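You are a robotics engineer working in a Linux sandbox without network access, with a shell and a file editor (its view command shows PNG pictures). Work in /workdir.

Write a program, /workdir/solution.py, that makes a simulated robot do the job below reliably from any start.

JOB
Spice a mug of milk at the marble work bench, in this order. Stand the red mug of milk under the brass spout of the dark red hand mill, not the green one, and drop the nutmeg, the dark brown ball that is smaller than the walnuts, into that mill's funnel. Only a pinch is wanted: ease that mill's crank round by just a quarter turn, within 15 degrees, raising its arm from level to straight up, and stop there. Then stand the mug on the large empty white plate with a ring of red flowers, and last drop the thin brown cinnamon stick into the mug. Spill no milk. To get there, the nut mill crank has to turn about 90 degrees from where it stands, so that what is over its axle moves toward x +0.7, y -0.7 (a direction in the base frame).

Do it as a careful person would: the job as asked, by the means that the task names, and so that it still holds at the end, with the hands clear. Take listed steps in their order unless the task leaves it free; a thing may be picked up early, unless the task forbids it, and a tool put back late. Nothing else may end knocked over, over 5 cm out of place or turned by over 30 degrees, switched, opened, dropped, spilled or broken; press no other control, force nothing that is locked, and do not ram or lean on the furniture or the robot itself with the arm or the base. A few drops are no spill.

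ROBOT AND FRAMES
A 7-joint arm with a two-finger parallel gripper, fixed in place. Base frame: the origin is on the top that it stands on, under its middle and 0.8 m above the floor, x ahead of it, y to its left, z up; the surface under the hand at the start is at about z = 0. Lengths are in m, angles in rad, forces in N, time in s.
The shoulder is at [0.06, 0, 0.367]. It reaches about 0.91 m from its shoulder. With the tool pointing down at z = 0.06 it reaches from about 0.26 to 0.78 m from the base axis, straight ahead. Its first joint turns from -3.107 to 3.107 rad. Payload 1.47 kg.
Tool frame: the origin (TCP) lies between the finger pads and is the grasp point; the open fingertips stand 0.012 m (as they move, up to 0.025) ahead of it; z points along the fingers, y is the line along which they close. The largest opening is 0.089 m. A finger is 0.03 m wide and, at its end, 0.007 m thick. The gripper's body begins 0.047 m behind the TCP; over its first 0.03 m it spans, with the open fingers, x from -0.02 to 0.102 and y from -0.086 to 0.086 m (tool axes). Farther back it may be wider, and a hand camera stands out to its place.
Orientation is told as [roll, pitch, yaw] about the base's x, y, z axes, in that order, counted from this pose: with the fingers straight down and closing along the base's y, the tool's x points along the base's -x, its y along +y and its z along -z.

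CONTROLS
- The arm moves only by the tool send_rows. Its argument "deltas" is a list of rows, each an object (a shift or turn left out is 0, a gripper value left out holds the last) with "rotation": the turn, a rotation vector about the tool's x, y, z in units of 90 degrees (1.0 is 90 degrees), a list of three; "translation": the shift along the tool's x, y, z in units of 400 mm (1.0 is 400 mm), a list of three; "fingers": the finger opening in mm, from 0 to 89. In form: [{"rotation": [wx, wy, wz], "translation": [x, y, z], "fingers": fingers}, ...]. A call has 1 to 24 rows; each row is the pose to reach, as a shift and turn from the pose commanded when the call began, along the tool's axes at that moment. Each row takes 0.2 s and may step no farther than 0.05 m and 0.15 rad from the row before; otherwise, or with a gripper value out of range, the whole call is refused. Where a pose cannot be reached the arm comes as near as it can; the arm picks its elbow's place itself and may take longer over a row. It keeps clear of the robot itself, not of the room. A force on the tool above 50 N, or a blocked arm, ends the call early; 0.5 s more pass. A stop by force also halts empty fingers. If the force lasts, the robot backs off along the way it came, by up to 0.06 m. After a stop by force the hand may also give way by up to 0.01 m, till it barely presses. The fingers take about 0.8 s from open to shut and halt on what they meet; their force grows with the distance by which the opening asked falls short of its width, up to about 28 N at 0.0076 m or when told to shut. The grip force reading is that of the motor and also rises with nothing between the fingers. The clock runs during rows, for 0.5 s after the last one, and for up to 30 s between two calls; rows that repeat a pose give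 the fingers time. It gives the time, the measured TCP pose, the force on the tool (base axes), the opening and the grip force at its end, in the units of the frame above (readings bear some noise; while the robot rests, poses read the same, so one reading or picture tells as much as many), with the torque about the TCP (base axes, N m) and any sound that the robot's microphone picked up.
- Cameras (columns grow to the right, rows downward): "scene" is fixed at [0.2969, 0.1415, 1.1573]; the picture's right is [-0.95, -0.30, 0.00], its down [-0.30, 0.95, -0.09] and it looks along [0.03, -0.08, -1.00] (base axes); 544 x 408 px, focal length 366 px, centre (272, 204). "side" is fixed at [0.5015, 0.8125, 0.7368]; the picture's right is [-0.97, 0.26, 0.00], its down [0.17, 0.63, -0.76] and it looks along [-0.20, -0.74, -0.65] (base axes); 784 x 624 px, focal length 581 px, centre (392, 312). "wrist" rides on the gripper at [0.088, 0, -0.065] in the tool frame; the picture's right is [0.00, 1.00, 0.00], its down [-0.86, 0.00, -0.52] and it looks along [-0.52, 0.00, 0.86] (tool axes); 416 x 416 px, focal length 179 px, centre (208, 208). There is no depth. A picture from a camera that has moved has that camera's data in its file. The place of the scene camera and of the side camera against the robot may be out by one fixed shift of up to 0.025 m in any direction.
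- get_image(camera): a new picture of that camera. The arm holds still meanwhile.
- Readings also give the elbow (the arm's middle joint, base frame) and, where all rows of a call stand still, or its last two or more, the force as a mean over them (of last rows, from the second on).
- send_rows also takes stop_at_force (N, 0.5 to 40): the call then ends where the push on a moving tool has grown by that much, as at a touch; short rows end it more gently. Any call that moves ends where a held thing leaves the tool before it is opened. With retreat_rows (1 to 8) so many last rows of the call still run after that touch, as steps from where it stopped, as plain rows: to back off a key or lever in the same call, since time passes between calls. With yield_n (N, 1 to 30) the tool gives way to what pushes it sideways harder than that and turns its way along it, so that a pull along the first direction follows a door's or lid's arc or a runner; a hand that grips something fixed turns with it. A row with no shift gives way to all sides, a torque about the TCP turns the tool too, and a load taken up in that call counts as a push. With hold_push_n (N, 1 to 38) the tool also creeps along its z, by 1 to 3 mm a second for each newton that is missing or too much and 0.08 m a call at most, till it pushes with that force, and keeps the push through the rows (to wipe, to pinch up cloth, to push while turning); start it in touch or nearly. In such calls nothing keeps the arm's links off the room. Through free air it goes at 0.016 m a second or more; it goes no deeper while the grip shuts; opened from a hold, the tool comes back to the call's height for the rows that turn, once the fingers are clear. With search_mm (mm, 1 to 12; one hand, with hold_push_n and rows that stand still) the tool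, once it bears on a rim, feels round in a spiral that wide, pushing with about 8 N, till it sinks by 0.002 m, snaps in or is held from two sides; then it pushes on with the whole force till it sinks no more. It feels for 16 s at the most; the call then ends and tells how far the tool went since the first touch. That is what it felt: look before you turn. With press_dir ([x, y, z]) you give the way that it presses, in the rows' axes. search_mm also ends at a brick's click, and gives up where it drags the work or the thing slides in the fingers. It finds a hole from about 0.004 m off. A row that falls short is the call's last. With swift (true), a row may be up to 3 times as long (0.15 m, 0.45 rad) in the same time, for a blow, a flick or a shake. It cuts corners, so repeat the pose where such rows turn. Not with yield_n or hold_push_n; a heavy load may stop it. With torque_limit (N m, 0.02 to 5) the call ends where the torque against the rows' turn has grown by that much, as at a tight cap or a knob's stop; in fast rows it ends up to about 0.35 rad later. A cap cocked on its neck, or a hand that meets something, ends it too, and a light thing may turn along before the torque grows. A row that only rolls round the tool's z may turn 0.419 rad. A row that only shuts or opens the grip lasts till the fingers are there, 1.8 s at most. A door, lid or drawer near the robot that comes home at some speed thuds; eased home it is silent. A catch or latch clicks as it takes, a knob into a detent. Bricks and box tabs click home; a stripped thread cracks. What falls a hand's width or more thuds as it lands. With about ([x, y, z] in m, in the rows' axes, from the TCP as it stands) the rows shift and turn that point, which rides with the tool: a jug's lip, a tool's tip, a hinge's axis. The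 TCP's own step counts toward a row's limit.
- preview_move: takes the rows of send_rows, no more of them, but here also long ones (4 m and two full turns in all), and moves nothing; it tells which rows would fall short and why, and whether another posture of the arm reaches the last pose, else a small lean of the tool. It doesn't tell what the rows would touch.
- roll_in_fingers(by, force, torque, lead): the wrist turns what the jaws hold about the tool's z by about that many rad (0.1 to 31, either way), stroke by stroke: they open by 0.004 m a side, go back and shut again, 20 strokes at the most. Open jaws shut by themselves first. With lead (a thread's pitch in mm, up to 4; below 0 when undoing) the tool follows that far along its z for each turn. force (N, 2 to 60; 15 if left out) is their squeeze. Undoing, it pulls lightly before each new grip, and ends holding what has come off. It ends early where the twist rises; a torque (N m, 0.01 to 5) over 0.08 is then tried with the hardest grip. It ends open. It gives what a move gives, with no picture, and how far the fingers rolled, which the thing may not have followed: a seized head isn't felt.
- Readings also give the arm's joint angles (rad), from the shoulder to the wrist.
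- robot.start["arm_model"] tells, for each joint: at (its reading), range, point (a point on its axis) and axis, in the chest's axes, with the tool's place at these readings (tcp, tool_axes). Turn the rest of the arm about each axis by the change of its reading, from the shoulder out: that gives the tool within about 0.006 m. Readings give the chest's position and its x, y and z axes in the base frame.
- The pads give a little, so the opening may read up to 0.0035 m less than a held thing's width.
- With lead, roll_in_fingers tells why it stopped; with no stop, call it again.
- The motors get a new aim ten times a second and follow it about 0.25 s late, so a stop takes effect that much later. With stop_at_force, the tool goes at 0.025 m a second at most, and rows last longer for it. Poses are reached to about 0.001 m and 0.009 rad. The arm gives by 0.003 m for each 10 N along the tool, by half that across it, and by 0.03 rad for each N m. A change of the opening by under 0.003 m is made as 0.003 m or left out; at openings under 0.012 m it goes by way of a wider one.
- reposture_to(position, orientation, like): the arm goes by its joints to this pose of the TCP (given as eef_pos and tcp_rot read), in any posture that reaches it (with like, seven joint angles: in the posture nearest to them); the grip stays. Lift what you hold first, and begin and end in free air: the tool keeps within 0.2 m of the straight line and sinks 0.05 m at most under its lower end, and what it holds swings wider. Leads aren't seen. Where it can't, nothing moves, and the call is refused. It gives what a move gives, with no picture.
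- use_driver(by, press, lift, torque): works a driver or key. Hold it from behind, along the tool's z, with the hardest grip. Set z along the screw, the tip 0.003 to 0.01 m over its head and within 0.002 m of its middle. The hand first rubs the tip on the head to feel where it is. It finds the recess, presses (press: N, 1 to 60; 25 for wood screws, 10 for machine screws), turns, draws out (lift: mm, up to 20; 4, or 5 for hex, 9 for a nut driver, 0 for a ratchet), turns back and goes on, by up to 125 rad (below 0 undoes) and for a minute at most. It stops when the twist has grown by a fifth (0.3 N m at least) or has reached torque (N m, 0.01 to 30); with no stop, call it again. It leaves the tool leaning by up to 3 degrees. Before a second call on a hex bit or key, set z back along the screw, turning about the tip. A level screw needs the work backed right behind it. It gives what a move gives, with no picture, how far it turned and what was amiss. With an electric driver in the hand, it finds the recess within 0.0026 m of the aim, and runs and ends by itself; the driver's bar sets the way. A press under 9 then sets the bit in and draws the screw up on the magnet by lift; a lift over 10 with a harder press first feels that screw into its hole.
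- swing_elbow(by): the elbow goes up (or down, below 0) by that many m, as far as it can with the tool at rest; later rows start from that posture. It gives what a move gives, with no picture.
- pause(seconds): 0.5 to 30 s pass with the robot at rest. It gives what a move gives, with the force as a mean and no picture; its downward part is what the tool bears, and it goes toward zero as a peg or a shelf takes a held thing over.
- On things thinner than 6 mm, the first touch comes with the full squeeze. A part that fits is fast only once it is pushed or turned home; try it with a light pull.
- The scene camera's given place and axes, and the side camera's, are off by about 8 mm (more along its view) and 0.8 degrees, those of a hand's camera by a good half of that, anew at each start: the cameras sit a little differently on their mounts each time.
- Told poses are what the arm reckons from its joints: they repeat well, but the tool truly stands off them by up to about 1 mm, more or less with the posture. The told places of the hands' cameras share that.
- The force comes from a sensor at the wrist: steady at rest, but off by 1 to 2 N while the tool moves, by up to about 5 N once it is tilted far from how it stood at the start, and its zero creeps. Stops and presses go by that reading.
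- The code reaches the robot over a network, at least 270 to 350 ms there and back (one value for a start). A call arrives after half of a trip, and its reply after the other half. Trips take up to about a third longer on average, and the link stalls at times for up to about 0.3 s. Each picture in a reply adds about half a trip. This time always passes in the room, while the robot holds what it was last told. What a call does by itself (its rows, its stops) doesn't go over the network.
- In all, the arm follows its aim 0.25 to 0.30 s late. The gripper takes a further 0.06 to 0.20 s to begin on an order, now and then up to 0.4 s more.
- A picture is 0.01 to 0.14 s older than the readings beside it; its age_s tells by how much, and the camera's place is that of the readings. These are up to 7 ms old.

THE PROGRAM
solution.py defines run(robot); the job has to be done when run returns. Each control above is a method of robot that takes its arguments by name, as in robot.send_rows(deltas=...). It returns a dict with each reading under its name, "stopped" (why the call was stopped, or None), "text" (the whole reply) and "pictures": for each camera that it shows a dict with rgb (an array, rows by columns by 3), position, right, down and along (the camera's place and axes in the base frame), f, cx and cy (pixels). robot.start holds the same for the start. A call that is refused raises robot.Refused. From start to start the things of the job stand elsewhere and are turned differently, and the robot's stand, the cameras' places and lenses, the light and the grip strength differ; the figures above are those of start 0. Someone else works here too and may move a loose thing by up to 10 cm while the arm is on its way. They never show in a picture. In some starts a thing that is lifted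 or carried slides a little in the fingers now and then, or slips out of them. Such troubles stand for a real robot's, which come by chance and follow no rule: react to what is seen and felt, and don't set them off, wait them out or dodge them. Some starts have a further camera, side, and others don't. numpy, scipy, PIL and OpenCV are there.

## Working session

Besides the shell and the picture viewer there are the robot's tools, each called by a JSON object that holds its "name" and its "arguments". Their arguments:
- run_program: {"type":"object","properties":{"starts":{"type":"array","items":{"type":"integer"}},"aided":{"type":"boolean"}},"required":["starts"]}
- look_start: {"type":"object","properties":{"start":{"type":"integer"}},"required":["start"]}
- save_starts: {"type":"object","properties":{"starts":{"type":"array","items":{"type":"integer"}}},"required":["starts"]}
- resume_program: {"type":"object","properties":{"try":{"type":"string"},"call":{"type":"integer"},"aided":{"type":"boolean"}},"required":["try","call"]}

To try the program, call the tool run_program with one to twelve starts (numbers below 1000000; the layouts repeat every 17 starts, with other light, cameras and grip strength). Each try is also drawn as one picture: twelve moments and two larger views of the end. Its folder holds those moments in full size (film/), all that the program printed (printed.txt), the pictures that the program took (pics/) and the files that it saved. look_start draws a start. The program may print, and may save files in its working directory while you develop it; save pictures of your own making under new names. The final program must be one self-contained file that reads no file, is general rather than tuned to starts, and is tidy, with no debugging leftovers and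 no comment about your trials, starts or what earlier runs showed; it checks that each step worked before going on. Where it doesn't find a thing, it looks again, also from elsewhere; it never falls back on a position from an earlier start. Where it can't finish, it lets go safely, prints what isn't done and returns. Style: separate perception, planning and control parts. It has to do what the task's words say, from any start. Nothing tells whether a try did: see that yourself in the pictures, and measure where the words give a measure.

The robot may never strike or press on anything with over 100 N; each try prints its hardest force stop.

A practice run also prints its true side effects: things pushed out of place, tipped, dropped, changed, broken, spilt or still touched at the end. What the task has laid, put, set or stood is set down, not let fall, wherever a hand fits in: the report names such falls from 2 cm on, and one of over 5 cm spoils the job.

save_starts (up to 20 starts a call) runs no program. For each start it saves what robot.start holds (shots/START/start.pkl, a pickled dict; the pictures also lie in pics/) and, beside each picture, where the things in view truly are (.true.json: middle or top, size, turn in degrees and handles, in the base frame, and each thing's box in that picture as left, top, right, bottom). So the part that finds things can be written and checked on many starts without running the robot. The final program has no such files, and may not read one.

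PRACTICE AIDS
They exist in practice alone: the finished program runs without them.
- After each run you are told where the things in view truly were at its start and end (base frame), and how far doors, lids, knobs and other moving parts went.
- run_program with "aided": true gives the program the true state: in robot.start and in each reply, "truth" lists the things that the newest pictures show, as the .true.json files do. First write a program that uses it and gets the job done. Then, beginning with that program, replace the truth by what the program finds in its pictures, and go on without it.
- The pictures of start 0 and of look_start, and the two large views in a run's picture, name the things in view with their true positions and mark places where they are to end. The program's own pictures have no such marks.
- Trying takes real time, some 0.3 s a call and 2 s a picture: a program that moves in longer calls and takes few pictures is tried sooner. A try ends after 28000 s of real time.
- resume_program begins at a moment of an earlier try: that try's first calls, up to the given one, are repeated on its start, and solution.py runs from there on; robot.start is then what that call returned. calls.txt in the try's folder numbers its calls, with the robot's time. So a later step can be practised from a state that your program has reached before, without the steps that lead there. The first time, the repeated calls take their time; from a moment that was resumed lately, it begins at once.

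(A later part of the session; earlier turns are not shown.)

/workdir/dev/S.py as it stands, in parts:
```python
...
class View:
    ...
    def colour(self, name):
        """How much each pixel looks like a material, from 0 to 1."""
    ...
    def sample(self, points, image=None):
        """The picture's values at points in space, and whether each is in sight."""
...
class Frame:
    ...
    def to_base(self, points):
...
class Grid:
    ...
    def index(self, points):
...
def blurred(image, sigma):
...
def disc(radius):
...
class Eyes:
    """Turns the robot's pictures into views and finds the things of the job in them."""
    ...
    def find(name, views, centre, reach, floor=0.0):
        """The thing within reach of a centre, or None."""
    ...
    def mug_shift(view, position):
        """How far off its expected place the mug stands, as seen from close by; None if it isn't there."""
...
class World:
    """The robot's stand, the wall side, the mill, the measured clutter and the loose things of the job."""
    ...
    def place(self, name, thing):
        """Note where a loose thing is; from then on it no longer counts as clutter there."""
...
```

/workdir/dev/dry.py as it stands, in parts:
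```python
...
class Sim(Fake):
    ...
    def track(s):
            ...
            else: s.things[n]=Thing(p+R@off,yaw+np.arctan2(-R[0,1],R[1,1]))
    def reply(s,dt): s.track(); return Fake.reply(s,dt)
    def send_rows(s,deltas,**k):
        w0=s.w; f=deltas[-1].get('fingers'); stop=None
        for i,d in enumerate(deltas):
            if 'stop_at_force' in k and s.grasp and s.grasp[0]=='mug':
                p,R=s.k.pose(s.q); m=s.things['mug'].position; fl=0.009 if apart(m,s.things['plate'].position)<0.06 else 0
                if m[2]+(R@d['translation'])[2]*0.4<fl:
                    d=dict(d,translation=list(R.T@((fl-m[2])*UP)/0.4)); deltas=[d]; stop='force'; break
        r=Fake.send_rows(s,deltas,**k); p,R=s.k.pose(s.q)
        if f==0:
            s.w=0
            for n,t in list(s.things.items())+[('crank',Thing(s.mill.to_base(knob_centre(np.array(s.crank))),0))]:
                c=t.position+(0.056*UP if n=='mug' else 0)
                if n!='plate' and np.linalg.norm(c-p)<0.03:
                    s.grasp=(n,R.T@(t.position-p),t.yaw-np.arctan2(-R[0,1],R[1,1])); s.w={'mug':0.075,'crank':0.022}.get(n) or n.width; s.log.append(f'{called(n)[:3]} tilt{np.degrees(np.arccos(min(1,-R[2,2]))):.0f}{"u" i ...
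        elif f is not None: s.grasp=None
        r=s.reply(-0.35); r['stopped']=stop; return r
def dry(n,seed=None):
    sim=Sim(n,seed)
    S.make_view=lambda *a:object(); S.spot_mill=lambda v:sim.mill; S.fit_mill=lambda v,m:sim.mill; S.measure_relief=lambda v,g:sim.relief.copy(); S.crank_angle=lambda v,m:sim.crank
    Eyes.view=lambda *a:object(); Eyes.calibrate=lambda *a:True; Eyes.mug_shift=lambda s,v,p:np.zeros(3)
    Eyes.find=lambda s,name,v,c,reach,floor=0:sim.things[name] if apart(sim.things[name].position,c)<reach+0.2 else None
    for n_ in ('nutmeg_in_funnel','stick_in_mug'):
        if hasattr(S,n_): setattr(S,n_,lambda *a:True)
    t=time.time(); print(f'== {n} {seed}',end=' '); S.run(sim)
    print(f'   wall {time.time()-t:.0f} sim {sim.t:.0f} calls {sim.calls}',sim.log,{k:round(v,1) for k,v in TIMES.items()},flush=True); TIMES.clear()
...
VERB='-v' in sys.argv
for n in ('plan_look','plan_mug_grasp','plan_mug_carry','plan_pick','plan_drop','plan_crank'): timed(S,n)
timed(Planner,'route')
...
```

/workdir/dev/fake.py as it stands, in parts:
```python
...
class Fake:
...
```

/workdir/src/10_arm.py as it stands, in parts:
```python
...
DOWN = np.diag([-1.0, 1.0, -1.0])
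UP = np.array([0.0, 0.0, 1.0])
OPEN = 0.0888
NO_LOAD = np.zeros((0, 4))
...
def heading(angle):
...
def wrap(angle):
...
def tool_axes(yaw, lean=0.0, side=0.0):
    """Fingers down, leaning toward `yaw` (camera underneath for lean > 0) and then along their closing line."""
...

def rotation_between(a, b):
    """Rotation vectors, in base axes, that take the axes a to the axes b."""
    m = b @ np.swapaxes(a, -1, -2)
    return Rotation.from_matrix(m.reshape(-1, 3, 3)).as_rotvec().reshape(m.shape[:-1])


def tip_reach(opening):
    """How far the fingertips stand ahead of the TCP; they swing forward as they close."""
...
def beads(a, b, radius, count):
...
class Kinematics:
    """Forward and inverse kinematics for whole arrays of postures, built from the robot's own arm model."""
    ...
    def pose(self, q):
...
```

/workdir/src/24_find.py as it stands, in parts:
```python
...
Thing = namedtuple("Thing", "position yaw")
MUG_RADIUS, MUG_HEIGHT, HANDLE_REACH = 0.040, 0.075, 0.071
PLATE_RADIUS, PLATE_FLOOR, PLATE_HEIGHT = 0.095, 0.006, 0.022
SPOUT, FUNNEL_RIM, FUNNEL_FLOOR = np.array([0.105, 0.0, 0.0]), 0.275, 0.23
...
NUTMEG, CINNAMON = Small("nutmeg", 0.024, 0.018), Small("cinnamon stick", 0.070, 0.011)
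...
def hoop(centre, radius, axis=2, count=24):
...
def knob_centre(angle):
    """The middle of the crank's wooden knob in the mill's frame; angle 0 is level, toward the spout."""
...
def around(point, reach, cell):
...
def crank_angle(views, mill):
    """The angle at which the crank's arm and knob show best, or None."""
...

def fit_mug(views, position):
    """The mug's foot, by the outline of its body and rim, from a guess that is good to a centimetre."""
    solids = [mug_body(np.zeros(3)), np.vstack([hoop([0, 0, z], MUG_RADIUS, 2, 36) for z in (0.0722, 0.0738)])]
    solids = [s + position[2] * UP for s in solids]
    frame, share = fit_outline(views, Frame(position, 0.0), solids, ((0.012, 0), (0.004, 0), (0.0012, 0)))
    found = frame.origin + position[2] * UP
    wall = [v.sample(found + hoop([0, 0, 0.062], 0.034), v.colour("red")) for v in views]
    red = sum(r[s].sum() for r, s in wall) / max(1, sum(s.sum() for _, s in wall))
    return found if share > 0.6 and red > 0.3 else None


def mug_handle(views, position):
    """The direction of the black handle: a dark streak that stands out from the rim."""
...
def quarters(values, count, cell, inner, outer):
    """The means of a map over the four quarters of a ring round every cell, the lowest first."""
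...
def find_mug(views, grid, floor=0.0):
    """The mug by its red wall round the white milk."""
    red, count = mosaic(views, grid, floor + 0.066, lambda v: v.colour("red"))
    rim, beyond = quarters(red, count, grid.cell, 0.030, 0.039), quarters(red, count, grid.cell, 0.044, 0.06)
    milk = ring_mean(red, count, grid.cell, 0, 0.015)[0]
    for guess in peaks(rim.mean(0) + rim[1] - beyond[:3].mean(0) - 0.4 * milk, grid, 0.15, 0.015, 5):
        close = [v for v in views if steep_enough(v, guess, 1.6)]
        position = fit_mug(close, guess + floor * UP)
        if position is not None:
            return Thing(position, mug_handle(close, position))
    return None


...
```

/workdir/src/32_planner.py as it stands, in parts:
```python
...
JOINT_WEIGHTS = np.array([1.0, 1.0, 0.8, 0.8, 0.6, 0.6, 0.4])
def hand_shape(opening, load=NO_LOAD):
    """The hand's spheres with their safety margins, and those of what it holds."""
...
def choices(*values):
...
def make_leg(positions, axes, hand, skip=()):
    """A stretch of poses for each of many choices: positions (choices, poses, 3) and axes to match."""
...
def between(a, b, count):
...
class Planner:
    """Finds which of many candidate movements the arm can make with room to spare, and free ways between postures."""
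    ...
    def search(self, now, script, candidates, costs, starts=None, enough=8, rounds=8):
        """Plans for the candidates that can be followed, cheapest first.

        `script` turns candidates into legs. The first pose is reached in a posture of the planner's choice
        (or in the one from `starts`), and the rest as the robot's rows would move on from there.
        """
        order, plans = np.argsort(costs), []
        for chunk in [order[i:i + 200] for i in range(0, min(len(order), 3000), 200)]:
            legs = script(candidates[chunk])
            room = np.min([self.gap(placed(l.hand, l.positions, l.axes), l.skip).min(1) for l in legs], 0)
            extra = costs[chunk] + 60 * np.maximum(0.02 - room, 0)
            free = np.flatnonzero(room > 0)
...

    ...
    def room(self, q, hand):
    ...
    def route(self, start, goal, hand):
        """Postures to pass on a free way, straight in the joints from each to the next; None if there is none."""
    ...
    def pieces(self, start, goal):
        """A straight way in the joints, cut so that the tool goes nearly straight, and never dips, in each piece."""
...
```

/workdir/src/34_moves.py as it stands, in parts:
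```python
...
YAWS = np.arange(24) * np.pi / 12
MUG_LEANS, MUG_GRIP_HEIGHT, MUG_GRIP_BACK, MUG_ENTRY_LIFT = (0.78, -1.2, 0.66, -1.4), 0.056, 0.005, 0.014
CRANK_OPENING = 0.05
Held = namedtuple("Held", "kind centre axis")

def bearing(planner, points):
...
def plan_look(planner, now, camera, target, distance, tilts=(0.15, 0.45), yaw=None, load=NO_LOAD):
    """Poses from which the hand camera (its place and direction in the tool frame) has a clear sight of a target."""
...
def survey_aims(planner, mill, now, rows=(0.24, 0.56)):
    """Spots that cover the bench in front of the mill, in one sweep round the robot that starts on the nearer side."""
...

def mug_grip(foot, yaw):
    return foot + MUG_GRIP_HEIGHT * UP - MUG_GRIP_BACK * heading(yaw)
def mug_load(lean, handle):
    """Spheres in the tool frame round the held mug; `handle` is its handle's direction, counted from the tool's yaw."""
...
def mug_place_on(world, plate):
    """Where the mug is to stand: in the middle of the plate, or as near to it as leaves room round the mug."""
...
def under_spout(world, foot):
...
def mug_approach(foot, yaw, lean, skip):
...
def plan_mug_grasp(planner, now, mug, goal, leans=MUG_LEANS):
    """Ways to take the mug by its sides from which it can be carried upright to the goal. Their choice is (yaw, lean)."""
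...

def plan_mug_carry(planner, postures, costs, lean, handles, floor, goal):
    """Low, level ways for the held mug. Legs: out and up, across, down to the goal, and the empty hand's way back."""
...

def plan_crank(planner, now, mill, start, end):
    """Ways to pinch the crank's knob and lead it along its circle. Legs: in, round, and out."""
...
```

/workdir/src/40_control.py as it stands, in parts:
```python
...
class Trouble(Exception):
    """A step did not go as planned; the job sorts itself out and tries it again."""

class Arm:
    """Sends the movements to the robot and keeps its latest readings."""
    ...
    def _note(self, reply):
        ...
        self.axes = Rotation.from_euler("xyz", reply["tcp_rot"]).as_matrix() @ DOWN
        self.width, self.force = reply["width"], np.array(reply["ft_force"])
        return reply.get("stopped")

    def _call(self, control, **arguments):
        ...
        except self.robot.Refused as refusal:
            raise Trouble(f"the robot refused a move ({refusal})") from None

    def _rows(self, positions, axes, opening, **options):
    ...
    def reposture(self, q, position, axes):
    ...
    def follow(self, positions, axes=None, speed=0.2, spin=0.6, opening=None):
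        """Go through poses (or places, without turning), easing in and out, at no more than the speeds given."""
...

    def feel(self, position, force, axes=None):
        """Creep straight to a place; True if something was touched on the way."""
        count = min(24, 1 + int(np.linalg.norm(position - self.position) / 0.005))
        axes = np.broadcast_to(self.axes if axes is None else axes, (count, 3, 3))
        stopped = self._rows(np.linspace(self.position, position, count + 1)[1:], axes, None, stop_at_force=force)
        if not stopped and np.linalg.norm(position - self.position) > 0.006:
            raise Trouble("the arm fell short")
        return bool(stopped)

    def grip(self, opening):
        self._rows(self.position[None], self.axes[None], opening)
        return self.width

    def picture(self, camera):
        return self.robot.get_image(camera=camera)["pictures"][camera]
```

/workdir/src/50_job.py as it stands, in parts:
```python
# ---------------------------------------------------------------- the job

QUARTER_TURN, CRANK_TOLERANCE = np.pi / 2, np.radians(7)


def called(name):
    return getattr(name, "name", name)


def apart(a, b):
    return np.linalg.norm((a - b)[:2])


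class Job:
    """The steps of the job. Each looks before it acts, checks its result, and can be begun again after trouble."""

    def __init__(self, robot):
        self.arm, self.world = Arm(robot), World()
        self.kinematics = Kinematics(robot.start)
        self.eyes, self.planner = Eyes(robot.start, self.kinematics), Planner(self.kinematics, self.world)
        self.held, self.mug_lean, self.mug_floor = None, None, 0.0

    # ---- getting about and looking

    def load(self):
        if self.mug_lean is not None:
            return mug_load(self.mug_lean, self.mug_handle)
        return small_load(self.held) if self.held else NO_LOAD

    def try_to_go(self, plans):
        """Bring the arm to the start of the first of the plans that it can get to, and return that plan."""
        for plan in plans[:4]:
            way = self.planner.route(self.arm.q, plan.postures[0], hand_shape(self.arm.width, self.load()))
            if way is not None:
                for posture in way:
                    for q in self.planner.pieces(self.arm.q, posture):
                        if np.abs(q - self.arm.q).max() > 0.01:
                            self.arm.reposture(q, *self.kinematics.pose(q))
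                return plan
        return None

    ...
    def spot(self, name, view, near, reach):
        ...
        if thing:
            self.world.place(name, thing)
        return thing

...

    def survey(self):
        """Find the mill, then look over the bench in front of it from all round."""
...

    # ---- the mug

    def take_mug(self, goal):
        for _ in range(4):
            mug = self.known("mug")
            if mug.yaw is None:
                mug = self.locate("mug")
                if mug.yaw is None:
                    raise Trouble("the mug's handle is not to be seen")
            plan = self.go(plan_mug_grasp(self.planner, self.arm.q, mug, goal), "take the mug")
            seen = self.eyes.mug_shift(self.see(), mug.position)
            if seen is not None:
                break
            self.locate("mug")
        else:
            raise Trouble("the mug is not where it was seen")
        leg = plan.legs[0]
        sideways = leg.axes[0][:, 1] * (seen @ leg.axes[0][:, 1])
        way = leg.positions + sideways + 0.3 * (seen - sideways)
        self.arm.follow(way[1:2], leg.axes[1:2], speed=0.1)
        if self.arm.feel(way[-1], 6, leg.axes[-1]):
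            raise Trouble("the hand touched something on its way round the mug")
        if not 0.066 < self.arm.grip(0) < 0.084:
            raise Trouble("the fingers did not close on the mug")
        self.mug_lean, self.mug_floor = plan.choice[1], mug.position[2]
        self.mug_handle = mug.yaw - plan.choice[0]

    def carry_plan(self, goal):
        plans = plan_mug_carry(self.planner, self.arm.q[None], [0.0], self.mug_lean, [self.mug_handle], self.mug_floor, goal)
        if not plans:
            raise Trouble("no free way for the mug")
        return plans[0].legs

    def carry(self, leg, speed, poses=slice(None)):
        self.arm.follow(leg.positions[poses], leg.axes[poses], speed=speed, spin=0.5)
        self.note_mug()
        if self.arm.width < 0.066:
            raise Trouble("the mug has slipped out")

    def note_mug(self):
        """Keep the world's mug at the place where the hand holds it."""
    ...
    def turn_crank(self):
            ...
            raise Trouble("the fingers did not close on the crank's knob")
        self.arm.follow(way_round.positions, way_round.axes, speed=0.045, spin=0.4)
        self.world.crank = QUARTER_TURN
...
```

View /workdir/v/m.png

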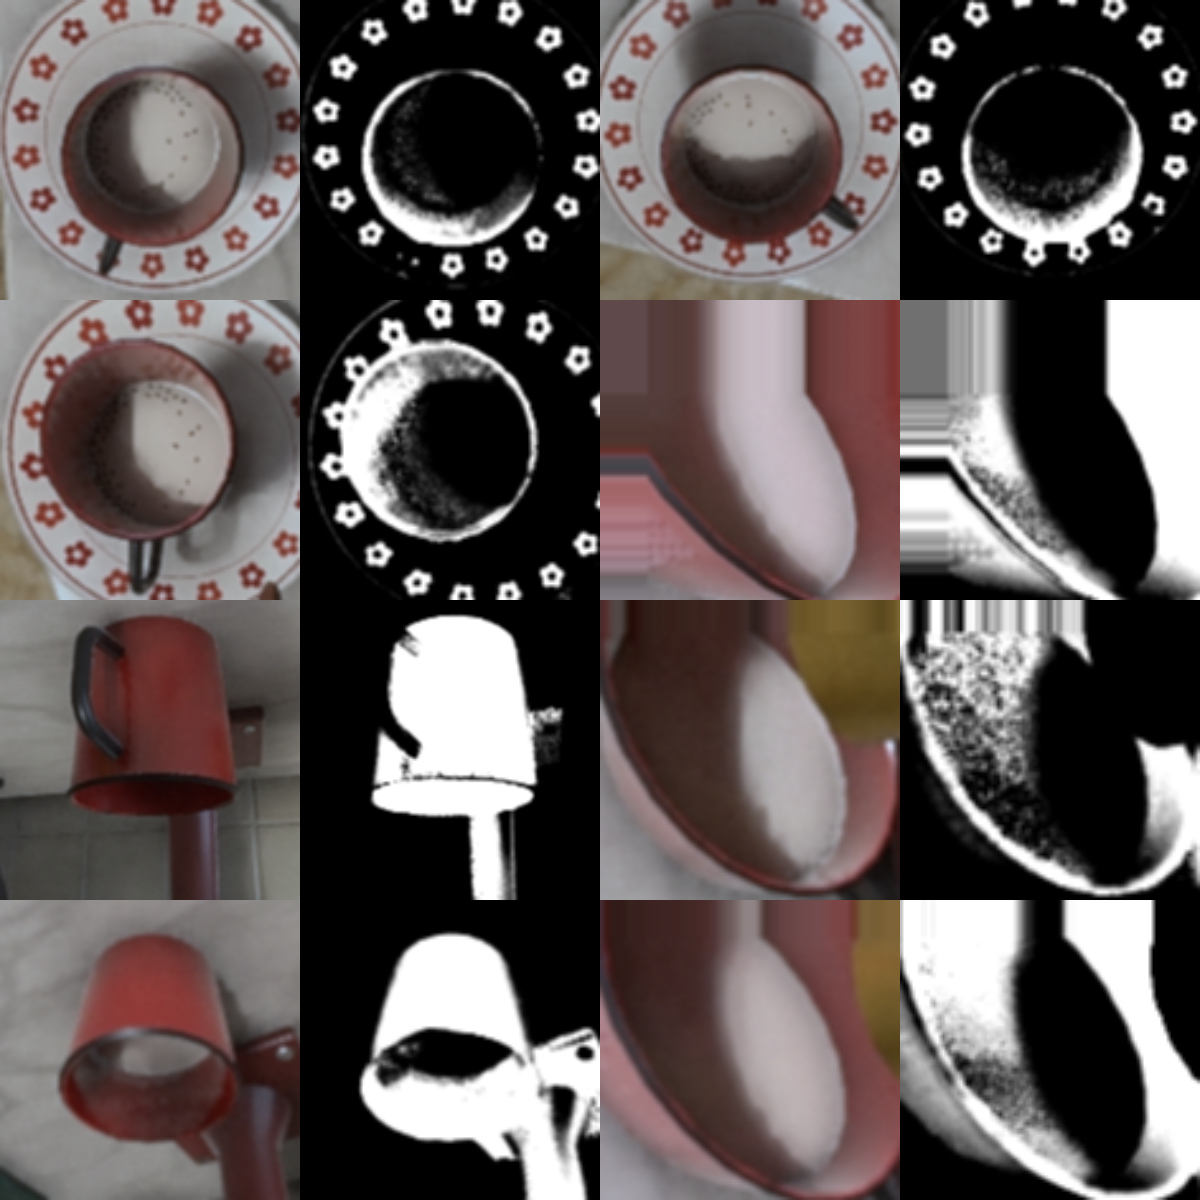

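```bash
cd /workdir; python3 - <<'E'
def sub(f,old,new):
    s=open(f).read(); assert s.count(old)==1,(f,old,s.count(old)); open(f,'w').write(s.replace(old,new))
f='src/24_find.py'
sub(f,'''    wall = [v.sample(found + hoop([0, 0, 0.062], 0.034), v.colour("red")) for v in views]
    red = sum(r[s].sum() for r, s in wall) / max(1, sum(s.sum() for _, s in wall))
    return found if share > 0.6 and red > 0.3 else None''','''    wall = [v.sample(found + hoop([0, 0, 0.07], 0.038), thick_red(v)) for v in views]
    red = sum(r[s].sum() for r, s in wall) / max(1, sum(s.sum() for _, s in wall))
    return found if share > 0.6 and red > 0.4 else None''')
sub(f,'''def fit_mug(views, position):''','''def thick_red(view):
    """The red in a picture, widened so that a thin rim counts."""
    return cv2.dilate(view.colour("red"), disc(2))


def fit_mug(views, position):''')
sub(f,'''floor + 0.066, lambda v: v.colour("red"))
    rim, beyond = quarters(red, count, grid.cell, 0.030, 0.039), quarters(red, count, grid.cell, 0.044, 0.06)''','''floor + 0.07, thick_red)
    rim, beyond = quarters(red, count, grid.cell, 0.034, 0.040), quarters(red, count, grid.cell, 0.046, 0.06)''')
open(f,'a').write('''

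def funnel_filled(before, after, mill):
    """Whether a patch as large as the nutmeg has changed on the funnel's floor between two like views."""
    grid, level = around(mill.origin, 0.04, 0.001), (FUNNEL_FLOOR + NUTMEG.width / 2) * UP
    (first, first_seen), (second, second_seen) = [v.sample(grid.points + level) for v in (before, after)]
    change, floor = np.log((second + 0.05) / (first + 0.05)), grid.near(mill.origin, 0.03) & first_seen & second_seen
    if not floor.any():
        return False
    change = np.linalg.norm(blurred(change - np.median(change[floor], 0), 1), axis=-1)
    return cv2.erode(change * floor, disc(3)).max() > 0.15
''')
sub('src/10_arm.py','''def rotation_between(a, b):''','''def tool_angles(axes):
    """The yaw, lean and side lean that give these axes."""
    yaw, side, back = Rotation.from_matrix(axes @ DOWN).as_euler("ZXY").T
    return yaw, -back, side


def rotation_between(a, b):''')

s=open('src/34_moves.py').read()
a=s.index('def mug_grip('); head=s[:a]; crank=s[s.index('def plan_crank('):]
head=head.replace('Held = namedtuple("Held", "kind centre axis")','''SHARES = np.linspace(0, 1, 22)
ARCH = np.sin(np.pi * SHARES).clip(0) ** 0.75
Held = namedtuple("Held", "kind centre axis home")''')
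mid=s[a:s.index('def plan_mug_carry(')]
new='''def way_round(angle, long):
    return wrap(angle) - 2 * np.pi * long * np.sign(wrap(angle))


def sweep_round(planner, a, b, yaws, bulge, long_sweep, long_twist):
    """Level ways round the robot from the points a to the points b, and the tool's yaws along them."""
    centre, first = planner.kinematics.shoulder * [1, 1, 0], bearing(planner, a)
    sweep = way_round(bearing(planner, b) - first, long_sweep)
    swing = sweep + way_round(yaws[1] - yaws[0] - sweep, long_twist)
    near, far = [np.linalg.norm((p - centre)[:, :2], axis=1, keepdims=True) for p in (a, b)]
    radius = near + (far - near) * SHARES + bulge[:, None] * ARCH
    return centre + radius[..., None] * heading(first[:, None] + sweep[:, None] * SHARES), yaws[0][:, None] + swing[:, None] * SHARES


def carry_choices(planner, postures, costs, goal, arrivals, rises):
    """Candidates (start, rise, bulge, long sweep, long twist, then the arrival's choice, yaw first) and their costs."""
    position, axes = planner.kinematics.pose(postures)
    ends = {}
    for plan in arrivals:
        own = plan.cost - np.linalg.norm((plan.postures[0] - postures[0]) * JOINT_WEIGHTS)
        ends[tuple(plan.choice)] = min(own, ends.get(tuple(plan.choice), np.inf))
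    sweep = bearing(planner, goal) - bearing(planner, position)
    c = choices(range(len(ends)), range(len(postures)), rises, (0, 0.05, -0.05, 0.12), (0, 1)[:1 + int(np.abs(wrap(sweep)).max() > 2)], (0, 1))
    end, i = c[:, :2].T.astype(int)
    c = np.column_stack([c[:, 1:], np.array(list(ends))[end]])
    twist = way_round(c[:, 5] - tool_angles(axes)[0][i] - sweep[i], c[:, 4])
    return c, (np.array(costs)[i] + np.array(list(ends.values()))[end] + 0.4 * np.abs(twist) + 20 * c[:, 1]
               + 8 * np.abs(c[:, 2]) + planner.random.uniform(0, 1.2, len(c)))


def plan_mug_carry(planner, postures, costs, lean, handles, floor, goal):
    """Low, level ways for the held mug. Legs: out and up, across, down, in to the goal, and the empty hand's way back."""
    hands, skip = np.array([hand_shape(0.076, mug_load(lean, handle)) for handle in handles]), ("mug", "handle")
    position, axes = planner.kinematics.pose(postures)
    yaws = tool_angles(axes)[0]
    slide_out = 0.09 * under_spout(planner.world, position)
    slide_in = 0.09 * under_spout(planner.world, goal)

    def arrival(yaw, loaded):
        over, back = mug_grip(goal, yaw) + MUG_ENTRY_LIFT * UP, mug_approach(goal, yaw, lean, skip)
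        return [make_leg(between(over - slide_in * heading(yaw), over, 4), tool_axes(yaw, lean), loaded, skip + ("plate",)),
                back._replace(positions=back.positions[:, ::-1])]

    def script(c):
        i, (lift, bulge, long_sweep, long_twist, yaw) = c[:, 0].astype(int), c[:, 1:].T
        raised = position[i] + np.maximum(floor + MUG_GRIP_HEIGHT + MUG_ENTRY_LIFT - position[i, 2:], 0) * UP
        out, (way_in, way_back) = raised - slide_out[i, None] * heading(yaws[i]), arrival(yaw, hands[i])
        across, turning = sweep_round(planner, out, way_in.positions[:, 0], (yaws[i], yaw), bulge, long_sweep, long_twist)
        across[..., 2] = MUG_GRIP_HEIGHT + max(floor, goal[2]) + lift[:, None]
        leave = np.concatenate([between(raised, out, 4), between(out, across[:, 0], 4)[:, 1:]], 1)
        return [make_leg(leave, tool_axes(yaws[i], lean), hands[i], skip + ("plate",)),
                make_leg(across, tool_axes(turning, lean), hands[i], skip),
                make_leg(between(across[:, -1], way_in.positions[:, 0], 4), tool_axes(yaw, lean), hands[i], skip + ("plate",)),
                way_in, way_back]

    arrivals = planner.search(postures[0], lambda c: arrival(c[:, 0], hands[0, :-3]), choices(YAWS), np.zeros(len(YAWS)))
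    if not arrivals:
        return []
    candidates, costs = carry_choices(planner, postures, costs, goal, arrivals, (0.036, 0.06, 0.1, 0.14))
    return planner.search(postures[0], script, candidates, costs, postures[candidates[:, 0].astype(int)], rounds=12)


def slender(kind):
    return kind.length > 2 * kind.width


def pick_opening(kind):
    return kind.width + (0.024 if slender(kind) else 0.03)


def pick_pose(kind, thing, axes):
    """The TCP's place at which the pads straddle a small thing with their lowest corner just above what it lies on."""
    down = -axes[..., 2, :]
    corner = 0.015 * np.abs(down[..., 0]) + (pick_opening(kind) / 2 + 0.007) * np.abs(down[..., 1])
    beyond = (kind.width / 2 - 0.0018 - corner) / down[..., 2]
    sideways = 0.008 * np.clip(down[..., 0] / 0.15, -1, 1) * slender(kind)
    return thing.position + (beyond - tip_reach(kind.width))[..., None] * axes[..., 2] - sideways[..., None] * axes[..., 0]


def hold_of(kind, thing, position, axes):
    """How a small thing sits in the tool frame once the fingers have centred it."""
    along = heading(thing.yaw) @ axes * [1, 0, 1] if slender(kind) else np.array([1.0, 0, 0])
    return Held(kind, (thing.position - position) @ axes * [1, 0, 1], along / np.linalg.norm(along), thing)


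def plan_pick(planner, now, kind, thing, spot):
    """Ways to pinch a small thing across its width, first those from which it can be carried on to a spot.

    The second leg runs from a pose with a good sight of the thing down to it.
    """
    def script(c):
        axes = tool_axes(thing.yaw + c[:, 0] + c[:, 1], c[:, 2], c[:, 3])
        grip = pick_pose(kind, thing, axes)
        way = between(grip - 0.10 * axes[..., 2], grip, 5)
        return [make_leg(way[:, :1], axes, hand_shape(OPEN)), make_leg(way, axes, hand_shape(pick_opening(kind)), [kind])]

    askew = (0, 0.2, -0.2, 0.4, -0.4, 0.55, -0.55) if slender(kind) else np.arange(-5, 7) * np.pi / 12
    candidates = choices((0, np.pi), askew, (0, 0.15, -0.15, 0.3, -0.3, 0.45, -0.45), (0, 0.08, -0.08))
    costs = np.abs(candidates[:, 1:]) @ ([4.0, 8.0, 25.0] if slender(kind) else [1.2, 5.0, 12.0])
    picks = planner.search(now, script, candidates, costs + planner.random.uniform(0, 0.5, len(costs)))
    kinds_of_posture = {tuple(np.round(p.postures[0] / 0.6)): i for i, p in list(enumerate(picks))[::-1]}
    picks = [picks[i] for i in sorted(kinds_of_posture.values())[:16]]
    if not picks:
        return []
    holds = [hold_of(kind, thing, p.legs[1].positions[-1], p.legs[1].axes[-1]) for p in picks]
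    onward = plan_delivery(planner, np.array([p.postures[0] for p in picks]), [p.cost for p in picks], holds, spot)
    return [picks[i] for i in dict.fromkeys([int(plan.choice[0]) for plan in onward] + list(range(len(picks))))]


def small_load(held):
    half = (held.kind.length - held.kind.width) / 2 * held.axis
    return np.array(beads(held.centre - half, held.centre + half, held.kind.width / 2 + 0.002, 7))


def drop_legs(kind, spot, yaw, lean, centres, hand):
    """Down until the held thing's middle is at the spot, and back up with the fingers a little open."""
    axes = tool_axes(yaw, lean)
    position = spot - (axes @ centres[..., None])[..., 0]
    way = between(position + 0.075 * UP - 0.02 * axes[..., 2], position, 4)
    return [make_leg(way, axes, hand, [kind]), make_leg(way[:, ::-1], axes, hand_shape(kind.width + 0.016), [kind])]


def drop_costs(kind, yaw, lean, along):
    """A slender thing has to go into a mouth with one end well down."""
    slope = np.abs(np.sum(tool_axes(yaw, lean)[..., 2, :] * along, -1))
    return 0.7 * np.abs(lean) + (np.where(slope > 0.7, 6 * np.abs(slope - 0.83), np.inf) + 0.7 * (lean > 0) if slender(kind) else 0)


def drop_choices(kind):
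    return choices(YAWS, np.arange(-1.35, 1.1, 0.15) if slender(kind) else (0, 0.25, -0.25, 0.5, -0.5))


def plan_drop(planner, now, held, spot):
    """Ways to lower the held thing to a spot in the mouth of a vessel, in whatever posture suits that best."""
    candidates, hand = drop_choices(held.kind), hand_shape(held.kind.width, small_load(held))
    return planner.search(now, lambda c: drop_legs(held.kind, spot, *c.T, held.centre, hand), candidates,
                          drop_costs(held.kind, *candidates.T, held.axis))


def plan_delivery(planner, postures, costs, holds, spot):
    """Ways to carry a small thing from the given postures to a spot in a mouth. Legs: across, down, and back up."""
    kind, (position, axes) = holds[0].kind, planner.kinematics.pose(postures)
    yaws, leans, sides = tool_angles(axes)
    hands = np.array([hand_shape(kind.width, small_load(held)) for held in holds])
    centres, alongs = np.array([held.centre for held in holds]), np.array([held.axis for held in holds])

    def script(c):
        i, (hump, bulge, long_sweep, long_twist, yaw, lean) = c[:, 0].astype(int), c[:, 1:].T
        down, up = drop_legs(kind, spot, yaw, lean, centres[i], hands[i])
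        a, b = position[i], down.positions[:, 0]
        across, turning = sweep_round(planner, a, b, (yaws[i], yaw), bulge, long_sweep, long_twist)
        across[..., 2] = a[:, 2:] + (b - a)[:, 2:] * SHARES + hump[:, None] * ARCH
        tilting = leans[i, None] + (lean - leans[i])[:, None] * SHARES, sides[i, None] * (1 - SHARES)
        return [make_leg(across, tool_axes(turning, *tilting), hands[i], [kind]), down, up]

    ends = drop_choices(kind)
    ends = ends[np.isfinite(drop_costs(kind, *ends.T, alongs[:, None]).min(0) if slender(kind) else ends[:, 0])]
    arrivals = planner.search(postures[0], lambda c: drop_legs(kind, spot, *c.T, centres[0], hand_shape(kind.width)),
                              ends, np.zeros(len(ends)), enough=np.inf)
    if not arrivals:
        return []
    candidates, costs = carry_choices(planner, postures, costs, spot, arrivals, (0, 0.05, 0.11))
    i = candidates[:, 0].astype(int)
    return planner.search(postures[0], script, candidates, costs + drop_costs(kind, *candidates[:, 5:].T, alongs[i]), postures[i], rounds=12)


'''
open('src/34_moves.py','w').write(head+mid+new+crank)
sub('src/32_planner.py','''        order, plans = np.argsort(costs), []
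''','''        order, plans = np.argsort(costs)[:np.isfinite(costs).sum()], []
''')

f='src/40_control.py'
sub(f,'''class Arm:''','''class Refusal(Trouble):
    """The robot would not make a move, and has not moved."""


class Arm:''')
sub(f,'''        self.width, self.force = reply["width"], np.array(reply["ft_force"])
''','''        self.width, self.squeeze = reply["width"], reply["grasp_force"]
        self.upward_force = (reply.get("mean force") or reply["ft_force"])[2]
''')
sub(f,'raise Trouble(f"the robot refused','raise Refusal(f"the robot refused')
s=open(f).read()
old=s[s.index('    def feel('):s.index('    def picture(')]
sub(f,old,'''    def feel(self, position, force, axes=None):
        """Creep straight to a place, ever more slowly; True if something was touched on the way."""
        share = np.linspace(0, 1, min(25, 4 + int(np.linalg.norm(position - self.position) / 0.004)))[1:, None]
        way = self.position + (position - self.position) * share * (1.8 - 0.8 * share)
        axes = np.broadcast_to(self.axes if axes is None else axes, (len(way), 3, 3))
        stopped = self._rows(way, axes, None, stop_at_force=force)
        if not stopped and np.linalg.norm(position - self.position) > 0.006:
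            raise Trouble("the arm fell short")
        return bool(stopped)

    def grip(self, opening):
        self._rows(self.position[None], self.axes[None], opening)
        return self.width

    def pinch(self, width):
        """Close on a brittle thing step by step, no further than it takes to hold it; True if it is held."""
        for opening in width + 0.002 - 0.0031 * np.arange(4):
            self.grip(opening)
            if self.squeeze > 8:
                return True
        return False

    def rest(self):
        self._call("pause", seconds=0.5)

''')

f='src/50_job.py'
s=open(f).read()
survey=s[s.index('    def survey(self):'):s.index('    # ---- the mug')].replace('''                self.world.place(name, thing)
''','''                self.note(name, thing)
''')
open(f,'w').write('''# ---------------------------------------------------------------- the job

QUARTER_TURN, CRANK_TOLERANCE = np.pi / 2, np.radians(7)
SPOUT_TOLERANCE, PLATE_TOLERANCE = 0.012, 0.026
MugHold = namedtuple("MugHold", "lean handle home unladen")


def called(name):
    return getattr(name, "name", name)


def apart(a, b):
    return np.linalg.norm((a - b)[:2])


class Job:
    """The steps of the job. Each looks before it acts, checks its result, and can be begun again after trouble."""

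    def __init__(self, robot):
        self.arm, self.world = Arm(robot), World()
        self.kinematics = Kinematics(robot.start)
        self.eyes, self.planner = Eyes(robot.start, self.kinematics), Planner(self.kinematics, self.world)
        self.held, self.mug = None, None
        self.sure = set()  # the things that have been seen since they were last handled or there was trouble

    # ---- getting about and looking

    def load(self):
        if self.mug:
            return mug_load(self.mug.lean, self.mug.handle)
        return small_load(self.held) if self.held else NO_LOAD

    def try_to_go(self, plans):
        """Bring the arm to the start of the first of the plans that it can get to, and return that plan."""
        for plan in plans[:5]:
            way = self.planner.route(self.arm.q, plan.postures[0], hand_shape(self.arm.width, self.load()))
            if way is None:
                continue
            try:
                for posture in way:
                    for q in self.planner.pieces(self.arm.q, posture):
                        if np.abs(q - self.arm.q).max() > 0.01:
                            self.arm.reposture(q, *self.kinematics.pose(q))
            except Refusal:
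                continue
            return plan
        return None

    def go(self, plans, what):
        plan = self.try_to_go(plans)
        if not plan:
            raise Trouble(f"no free way to {what}")
        return plan

    def see(self):
        return self.eyes.view(self.arm.picture("wrist"), self.arm.q, self.arm.width, self.load())

    def look_at(self, target, distance, **wishes):
        """A view of a target from a pose planned for it, or None if there is no such pose."""
        plans = plan_look(self.planner, self.arm.q, self.eyes.camera, target, distance, load=self.load(), **wishes)
        return self.see() if self.try_to_go(plans) else None

    def floor_at(self, position):
        plate = self.world.things.get("plate")
        return PLATE_FLOOR if plate and apart(plate.position, position) < 0.06 else 0.0

    def note(self, name, thing):
        last = self.world.things.get(name)
        if name == "mug" and last and last.yaw is not None and apart(last.position, thing.position) < 0.012:
            thing = thing._replace(yaw=last.yaw)
        self.world.place(name, thing)
        self.sure.add(name)
        return thing

    def spot(self, name, view, near, reach):
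        """Find a thing in a view, on the bench or on the plate, and note its place."""
        thing = view and self.eyes.find(name, [view], near, reach, self.floor_at(near))
        if thing and name != "plate" and self.floor_at(thing.position) != self.floor_at(near):
            thing = self.eyes.find(name, [view], thing.position, 0.03, self.floor_at(thing.position))
        return thing and self.note(name, thing)

    def locate(self, name):
        """Look for a thing from above: where it was last, from elsewhere, and then all over the bench."""
        last, aims = self.world.things.get(name), survey_aims(self.planner, self.world.mill, self.arm.q, (0.2, 0.42, 0.62))
        tries = [(aim, 0.36, 0.26, None) for aim in aims]
        if last:
            tries.sort(key=lambda t: apart(t[0], last.position))
            yaw = bearing(self.planner, last.position)
            tries[:0] = [(last.position, 0.27, 0.15, None), (last.position, 0.36, 0.26, yaw + 1.2), (last.position, 0.36, 0.26, yaw - 1.2)]
        for aim, distance, reach, yaw in tries:
            thing = self.spot(name, self.look_at(aim, distance, yaw=yaw, tilts=(0.15, 0.45, 0.7)), aim, reach)
            if thing and (distance > 0.3 or apart(thing.position, aim) > 0.06):
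                thing = self.spot(name, self.look_at(thing.position, 0.27), thing.position, 0.05) or thing
            if thing:
                return thing
        raise Trouble(f"the {called(name)} is nowhere to be seen")

    def known(self, name):
        return self.world.things[name] if name in self.sure else self.locate(name)

'''+survey+'''    # ---- the mug

    def mug_with_handle(self):
        """The mug's place and the direction of its handle, which may take looks from several sides."""
        mug, views = self.known("mug"), []
        for yaw in bearing(self.planner, mug.position) + np.array([1.2, -1.2, 0.0, np.pi]):
            if mug.yaw is None:
                views += filter(None, [self.look_at(mug.position, 0.27, yaw=yaw, tilts=(0.15, 0.45, 0.7))])
                mug = mug._replace(yaw=mug_handle(views, mug.position))
        if mug.yaw is None:
            raise Trouble("the mug's handle is not to be seen")
        return self.note("mug", mug)

    def take_mug(self, goal):
        for _ in range(4):
            mug = self.mug_with_handle()
            plan = self.go(plan_mug_grasp(self.planner, self.arm.q, mug, goal), "take the mug")
            seen = self.eyes.mug_shift(self.see(), mug.position)
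            self.sure.discard("mug")
            if seen is not None:
                break
        else:
            raise Trouble("the mug is not where it was seen")
        leg = plan.legs[0]
        sideways = leg.axes[0][:, 1] * (seen @ leg.axes[0][:, 1])
        way = leg.positions + sideways + 0.3 * (seen - sideways)
        self.arm.follow(way[1:2], leg.axes[1:2], speed=0.1)
        touched, unladen = self.arm.feel(way[-1], 6, leg.axes[-1]), self.arm.upward_force
        if touched or not 0.066 < self.arm.grip(0) < 0.084:
            self.world.things["mug"] = mug._replace(yaw=None)
            raise Trouble("the fingers did not get round the mug")
        self.mug = MugHold(plan.choice[1], mug.yaw - plan.choice[0], mug.position, unladen)

    def carry_plan(self, goal):
        plans = plan_mug_carry(self.planner, self.arm.q[None], [0.0], self.mug.lean, [self.mug.handle], self.mug.home[2], goal)
        if not plans:
            raise Trouble("no free way for the mug")
        return plans[0].legs

    def mug_hangs(self):
        """Whether the fingers are round the mug and bear its weight."""
        if self.arm.upward_force > self.mug.unladen - 1.0:
            self.arm.rest()
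        return self.arm.width > 0.066 and self.arm.upward_force <= self.mug.unladen - 1.0

    def carry(self, positions, axes, speed):
        self.arm.follow(positions, axes, speed=speed, spin=0.5)
        if not self.mug_hangs():
            raise Trouble("the mug has slipped")

    def note_mug(self):
        """Put the world's mug at the place where the hand holds it."""
        yaw = tool_angles(self.arm.axes)[0]
        foot = (self.arm.position - mug_grip(np.zeros(3), yaw)) * [1, 1, 0]
        self.world.things["mug"] = Thing(foot + self.floor_at(foot) * UP, yaw + self.mug.handle)
        return self.world.things["mug"]

    def set_mug_down(self):
        """Lower the mug until it bears on what is under it, let go, and draw the hand back."""
        standing = self.note_mug().position[2] + MUG_GRIP_HEIGHT
        for _ in range(4):
            before = self.arm.position[2]
            touched = self.arm.feel(np.append(self.arm.position[:2], standing - 0.014), 3.5)
            if not touched or self.arm.position[2] < standing + 0.003 or before - self.arm.position[2] < 0.0015:
                break
        self.release_mug()

    def release_mug(self):
        self.note_mug()
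        self.arm.grip(OPEN)
        self.mug = None
        self.arm.follow([self.arm.position - 0.09 * self.arm.axes[:, 2] + 0.004 * UP], speed=0.1)

    def bring_mug(self, goal, check_goal=None):
        """Stand the held mug at a goal. `check_goal` is asked for the goal's latest place when the mug is over it."""
        for _ in range(3):
            leave, across, down, way_in, _ = self.carry_plan(goal)
            self.carry(leave.positions, leave.axes, 0.08)
            self.carry(across.positions, across.axes, 0.18)
            shift = (check_goal() if check_goal else goal) - goal
            if np.linalg.norm(shift) < 0.015:
                break
            goal = goal + shift
        else:
            raise Trouble("the mug's place keeps changing")
        if check_goal:
            self.carry(down.positions[:1] + shift, down.axes[:1], 0.05)
        if under_spout(self.world, goal):
            if self.arm.feel(down.positions[-1], 3.5):
                self.set_mug_down()
                raise Trouble("the mug has slid down in the fingers")
            self.carry(way_in.positions, way_in.axes, 0.08)
        self.set_mug_down()

    def mug_to_mill(self):
        goal = self.world.mill.to_base(SPOUT + [0.002, 0, 0])
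        if apart(self.known("mug").position, goal) > SPOUT_TOLERANCE:
            self.take_mug(goal)
            self.bring_mug(goal)
        if apart(self.known("mug").position, goal) > SPOUT_TOLERANCE:
            raise Trouble("the mug does not stand under the spout")

    def plate_under_mug(self):
        plate = self.spot("plate", self.see(), self.world.things["plate"].position, 0.13)
        if not plate:
            raise Trouble("the plate is not where it was seen")
        return mug_place_on(self.world, plate)

    def mug_to_plate(self):
        plate = self.known("plate")
        if apart(self.known("mug").position, plate.position) > PLATE_TOLERANCE:
            self.take_mug(mug_place_on(self.world, plate))
            self.bring_mug(mug_place_on(self.world, plate), self.plate_under_mug)
        mug = self.known("mug")
        plate = self.spot("plate", self.see(), mug.position, 0.13) or self.locate("plate")
        if apart(mug.position, plate.position) > PLATE_TOLERANCE:
            raise Trouble("the mug does not stand in the middle of the plate")

    # ---- the small things

    def pick(self, kind, spot):
        """Take up a small thing that is to go to a spot."""
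        for _ in range(4):
            planned = self.known(kind)
            plan = self.go(plan_pick(self.planner, self.arm.q, kind, planned, spot), f"take the {kind.name}")
            self.sure.discard(kind)
            thing = self.spot(kind, self.see(), planned.position, 0.13)
            turned = thing and slender(kind) and abs(np.sin(thing.yaw - planned.yaw)) > 0.2
            if thing and not turned and np.linalg.norm(thing.position - planned.position) < 0.008:
                break
        else:
            raise Trouble(f"the {kind.name} is not where it was seen")
        axes = plan.legs[1].axes[0]
        grip = pick_pose(kind, thing, axes)
        self.arm.follow([grip - 0.026 * axes[:, 2]], [axes], speed=0.1, opening=pick_opening(kind))
        self.arm.feel(grip + 0.007 * axes[:, 2], 3, axes)
        if self.arm.position[2] > grip[2] + 0.004:
            raise Trouble(f"the hand touched something on its way to the {kind.name}")
        if not self.arm.pinch(kind.width) or self.arm.width > min(kind.length, 1.4 * kind.width) + 0.004:
            raise Trouble(f"the fingers did not close on the {kind.name}")
        self.held = hold_of(kind, thing, self.arm.position, self.arm.axes)
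        self.sure.discard(kind)
        self.take_along([grip + 0.01 * UP, grip - 0.10 * axes[:, 2]], [axes, axes], 0.1)

    def take_along(self, positions, axes, speed):
        self.arm.follow(positions, axes, speed=speed)
        if self.arm.squeeze < 3:
            raise Trouble(f"the {self.held.kind.name} has slipped out")

    def bring_over(self, spot, what):
        """Carry the held thing to above a spot; returns the legs that lead down to it and back up."""
        plans = plan_delivery(self.planner, self.arm.q[None], [0.0], [self.held], spot)
        if not plans:
            return self.go(plan_drop(self.planner, self.arm.q, self.held, spot), what).legs
        across, down, up = plans[0].legs
        self.take_along(across.positions, across.axes, 0.2)
        return down, up

    def let_drop(self, down, up, shift=0.0):
        self.take_along(down.positions + shift, down.axes, 0.1)
        self.arm.grip(self.held.kind.width + 0.016)
        del self.world.things[self.held.kind]
        self.held = None
        self.arm.follow(up.positions + shift, up.axes, speed=0.12)
        self.arm.grip(OPEN)

    def check_no_stray(self, kind, near):
        """Make sure that a thing that was dropped has not landed beside its vessel."""
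        if self.spot(kind, self.look_at(near, 0.3), near, 0.16):
            raise Trouble(f"the {kind.name} has landed outside")

    def nutmeg_to_funnel(self):
        mill = self.world.mill
        mouth = mill.to_base([0, 0, FUNNEL_FLOOR + 0.028])
        if not self.held:
            self.pick(NUTMEG, mouth)
        legs = self.bring_over(mouth, "the funnel")
        empty = self.see()
        self.let_drop(*legs)
        if not funnel_filled(empty, self.see(), mill):
            print("The nutmeg does not show in the funnel; looking round the mill.")
            self.check_no_stray(NUTMEG, mill.to_base([0.2, 0, 0]))

    def cinnamon_to_mug(self):
        for _ in range(3):
            planned = self.known("mug")
            mouth = planned.position + (MUG_HEIGHT + 0.004) * UP
            if not self.held:
                self.pick(CINNAMON, mouth)
            legs = self.bring_over(mouth, "the mug's mouth")
            self.sure.discard("mug")
            mug = self.spot("mug", self.see(), planned.position, 0.02)
            if mug and apart(mug.position, planned.position) < 0.008:
                break
        else:
            raise Trouble("the mug is not where it was seen")
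        self.let_drop(*legs, 0.5 * (mug.position - planned.position))
        self.check_no_stray(CINNAMON, mug.position)

    # ---- the crank

    def read_crank(self):
        """Look at the crank and note its angle; if it can't be made out, look from elsewhere."""
        mill = self.world.mill
        for yaw in (None, mill.yaw + np.pi + 0.6, mill.yaw + np.pi - 0.4):
            view = self.see() if yaw is None else self.look_at(mill.to_base(knob_centre(np.array(0.8))), 0.27, tilts=(0.45, 0.7), yaw=yaw)
            angle = view and crank_angle([view], mill)
            if angle is not None:
                self.world.crank = angle
                return angle
        raise Trouble("the crank is not to be seen")

    def turn_crank(self):
        self.sure.discard("mug")
        self.mug_to_mill()
        for _ in range(3):
            start = self.world.crank
            plan = self.go(plan_crank(self.planner, self.arm.q, self.world.mill, start, QUARTER_TURN), "the crank")
            if abs(self.read_crank() - QUARTER_TURN) < CRANK_TOLERANCE:
                return
            if abs(self.world.crank - start) < 0.1 and np.abs(self.arm.q - plan.postures[0]).max() < 0.5:
                break
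        else:
            raise Trouble("the crank's arm is not where it was seen")
        way_in, way_round, way_out = plan.legs
        self.arm.follow(way_in.positions[1:2], way_in.axes[1:2], speed=0.06, opening=CRANK_OPENING)
        if self.arm.feel(way_in.positions[-1], 6, way_in.axes[-1]) or not 0.015 < self.arm.grip(0) < 0.028:
            raise Trouble("the fingers did not close on the crank's knob")
        self.arm.follow(way_round.positions, way_round.axes, speed=0.045, spin=0.4)
        self.world.crank = QUARTER_TURN
        self.arm.grip(CRANK_OPENING)
        self.arm.follow(way_out.positions, way_out.axes, speed=0.1)
        self.arm.grip(OPEN)
        if abs(self.read_crank() - QUARTER_TURN) > CRANK_TOLERANCE:
            raise Trouble("the crank's arm is not upright")

    # ---- after trouble

    def recover(self):
        """Put the mug back or let go of it, keep a small thing that is still held, and draw the hand into free air."""
        self.sure.clear()
        if self.mug and self.mug_hangs():
            try:
                return self.bring_mug(self.mug.home)
            except Trouble:
                pass
        if self.mug and self.arm.width > 0.066:
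            return self.set_mug_down() if self.mug_hangs() else self.release_mug()
        if self.mug:
            self.note_mug()
            self.mug = None
        if self.held and self.arm.squeeze < 3:
            self.world.things[self.held.kind] = Thing(self.arm.position * [1, 1, 0], 0.0)
            self.held = None
        if not self.held and self.arm.squeeze > 3 and self.arm.width > 0.002:
            self.arm.grip(min(OPEN, self.arm.width + 0.025))
        if self.planner.room(self.arm.q, hand_shape(self.arm.width)) < 0.02:
            self.arm.follow([self.arm.position - 0.08 * self.arm.axes[:, 2]], speed=0.08)
        if not self.held:
            self.arm.grip(OPEN)

    def put_back(self):
        """Lay a small thing that is still in the hand down where it was found, or else straight below."""
        kind, home = self.held.kind, self.held.home
        self.try_to_go(plan_pick(self.planner, self.arm.q, kind, home, home.position))
        for _ in range(5):
            if self.arm.feel(self.arm.position - 0.1 * UP, 3):
                break
        self.arm.grip(pick_opening(kind))
        self.held = None
        self.arm.follow([self.arm.position + 0.1 * UP], speed=0.1)

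    def attempt(self, step):
        for _ in range(6):
            try:
                step()
                return True
            except Trouble as trouble:
                print(f"Trouble: {trouble}.")
            try:
                self.recover()
            except Trouble as trouble:
                print(f"Trouble in drawing back: {trouble}.")
        return False


def run(robot):
    job = Job(robot)
    steps = [("find the things", job.survey), ("stand the mug under the spout", job.mug_to_mill),
             ("drop the nutmeg into the funnel", job.nutmeg_to_funnel), ("turn the crank by a quarter turn", job.turn_crank),
             ("stand the mug on the plate", job.mug_to_plate), ("drop the cinnamon stick into the mug", job.cinnamon_to_mug)]
    for i, (_, step) in enumerate(steps):
        if not job.attempt(step):
            job.attempt(lambda: job.held and job.put_back())
            print("Not done: " + "; ".join(name for name, _ in steps[i:]) + ".")
            return
    print("The job is done.")
''')
sub(f,'way_in, way_round, way_out = plan.legs','way_in, arc, way_out = plan.legs')
sub(f,'self.arm.follow(way_round.positions, way_round.axes,','self.arm.follow(arc.positions, arc.axes,')

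# the dry-run simulator
f='dev/dry.py'
s=open(f).read()
old=s[s.index('    def reply(s,dt)'):s.index('def dry(')]
sub(f,old,'''    def reply(s,dt):
        s.track(); r=Fake.reply(s,dt); r['grasp_force']=15 if s.grasp else 0
        if s.grasp and s.grasp[0]=='mug' and s.things['mug'].position[2]>s.floor()+0.001: r['ft_force']=[0,0,-2.3]
        return r
    def floor(s): return 0.006 if apart(s.things['mug'].position,s.things['plate'].position)<0.06 else 0
    def send_rows(s,deltas,**k):
        w0=s.w; f=deltas[-1].get('fingers'); stop=None; p,R=s.k.pose(s.q)
        if 'stop_at_force' in k:
            low=s.things['mug'].position[2]-s.floor() if s.grasp and s.grasp[0]=='mug' else p[2]-0.025*-R[2,2]-0.015*abs(R[2,0])
            for i,d in enumerate(deltas):
                dz=(R@d['translation'])[2]*0.4
                if low+dz<0:
                    deltas=deltas[:i]+[dict(d,translation=list(np.array(d['translation'])*max(low,0)/-dz))]; stop='force'; break
        r=Fake.send_rows(s,deltas,**k); p,R=s.k.pose(s.q)
        if f is not None:
            if s.grasp and f/1000>w0: s.grasp=None
            for n,t in list(s.things.items())+[('crank',Thing(s.mill.to_base(knob_centre(np.array(s.crank))),0))]:
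                c=t.position+(0.056*UP if n=='mug' else 0); w={'mug':0.075,'crank':0.022,'plate':-1}.get(n) or n.width
                if f/1000<w-0.002 and np.linalg.norm(c-p)<0.03:
                    s.grasp=(n,R.T@(t.position-p),t.yaw-np.arctan2(-R[0,1],R[1,1])); s.w=w; s.log.append(f'{called(n)[:3]} tilt{np.degrees(np.arccos(min(1,-R[2,2]))):.0f}{"u" if R[2,0]<0 else "t"}')
        r=s.reply(-0.35); r['stopped']=stop; return r
''')
sub(f,"if apart(sim.things[name].position,c)<reach+0.2 else None","if apart(sim.things[name].position,c)<reach+0.2 and sim.things[name].position[2]<0.04 else None")
sub(f,"('nutmeg_in_funnel','stick_in_mug')","('funnel_filled',)")
sub(f,"'plan_drop','plan_crank')","'plan_drop','plan_delivery','plan_crank')")
E
python3 dev/build.py; export OMP_NUM_THREADS=1 OPENBLAS_NUM_THREADS=1; (timeout 200 python3 dev/dry.py -v 0 5 > /tmp/a.txt 2>&1 &  timeout 200 python3 /tmp/f.py 006_start5 006_start1 006_start12 > /tmp/b.txt; wait); grep -v plan_look /tmp/a.txt; cat /tmp/b.txt
```

```text
      carry 60 (np.float64(5.3), array([4.  , 0.04, 0.  , 0.  , 0.  , 5.24])) 0.9
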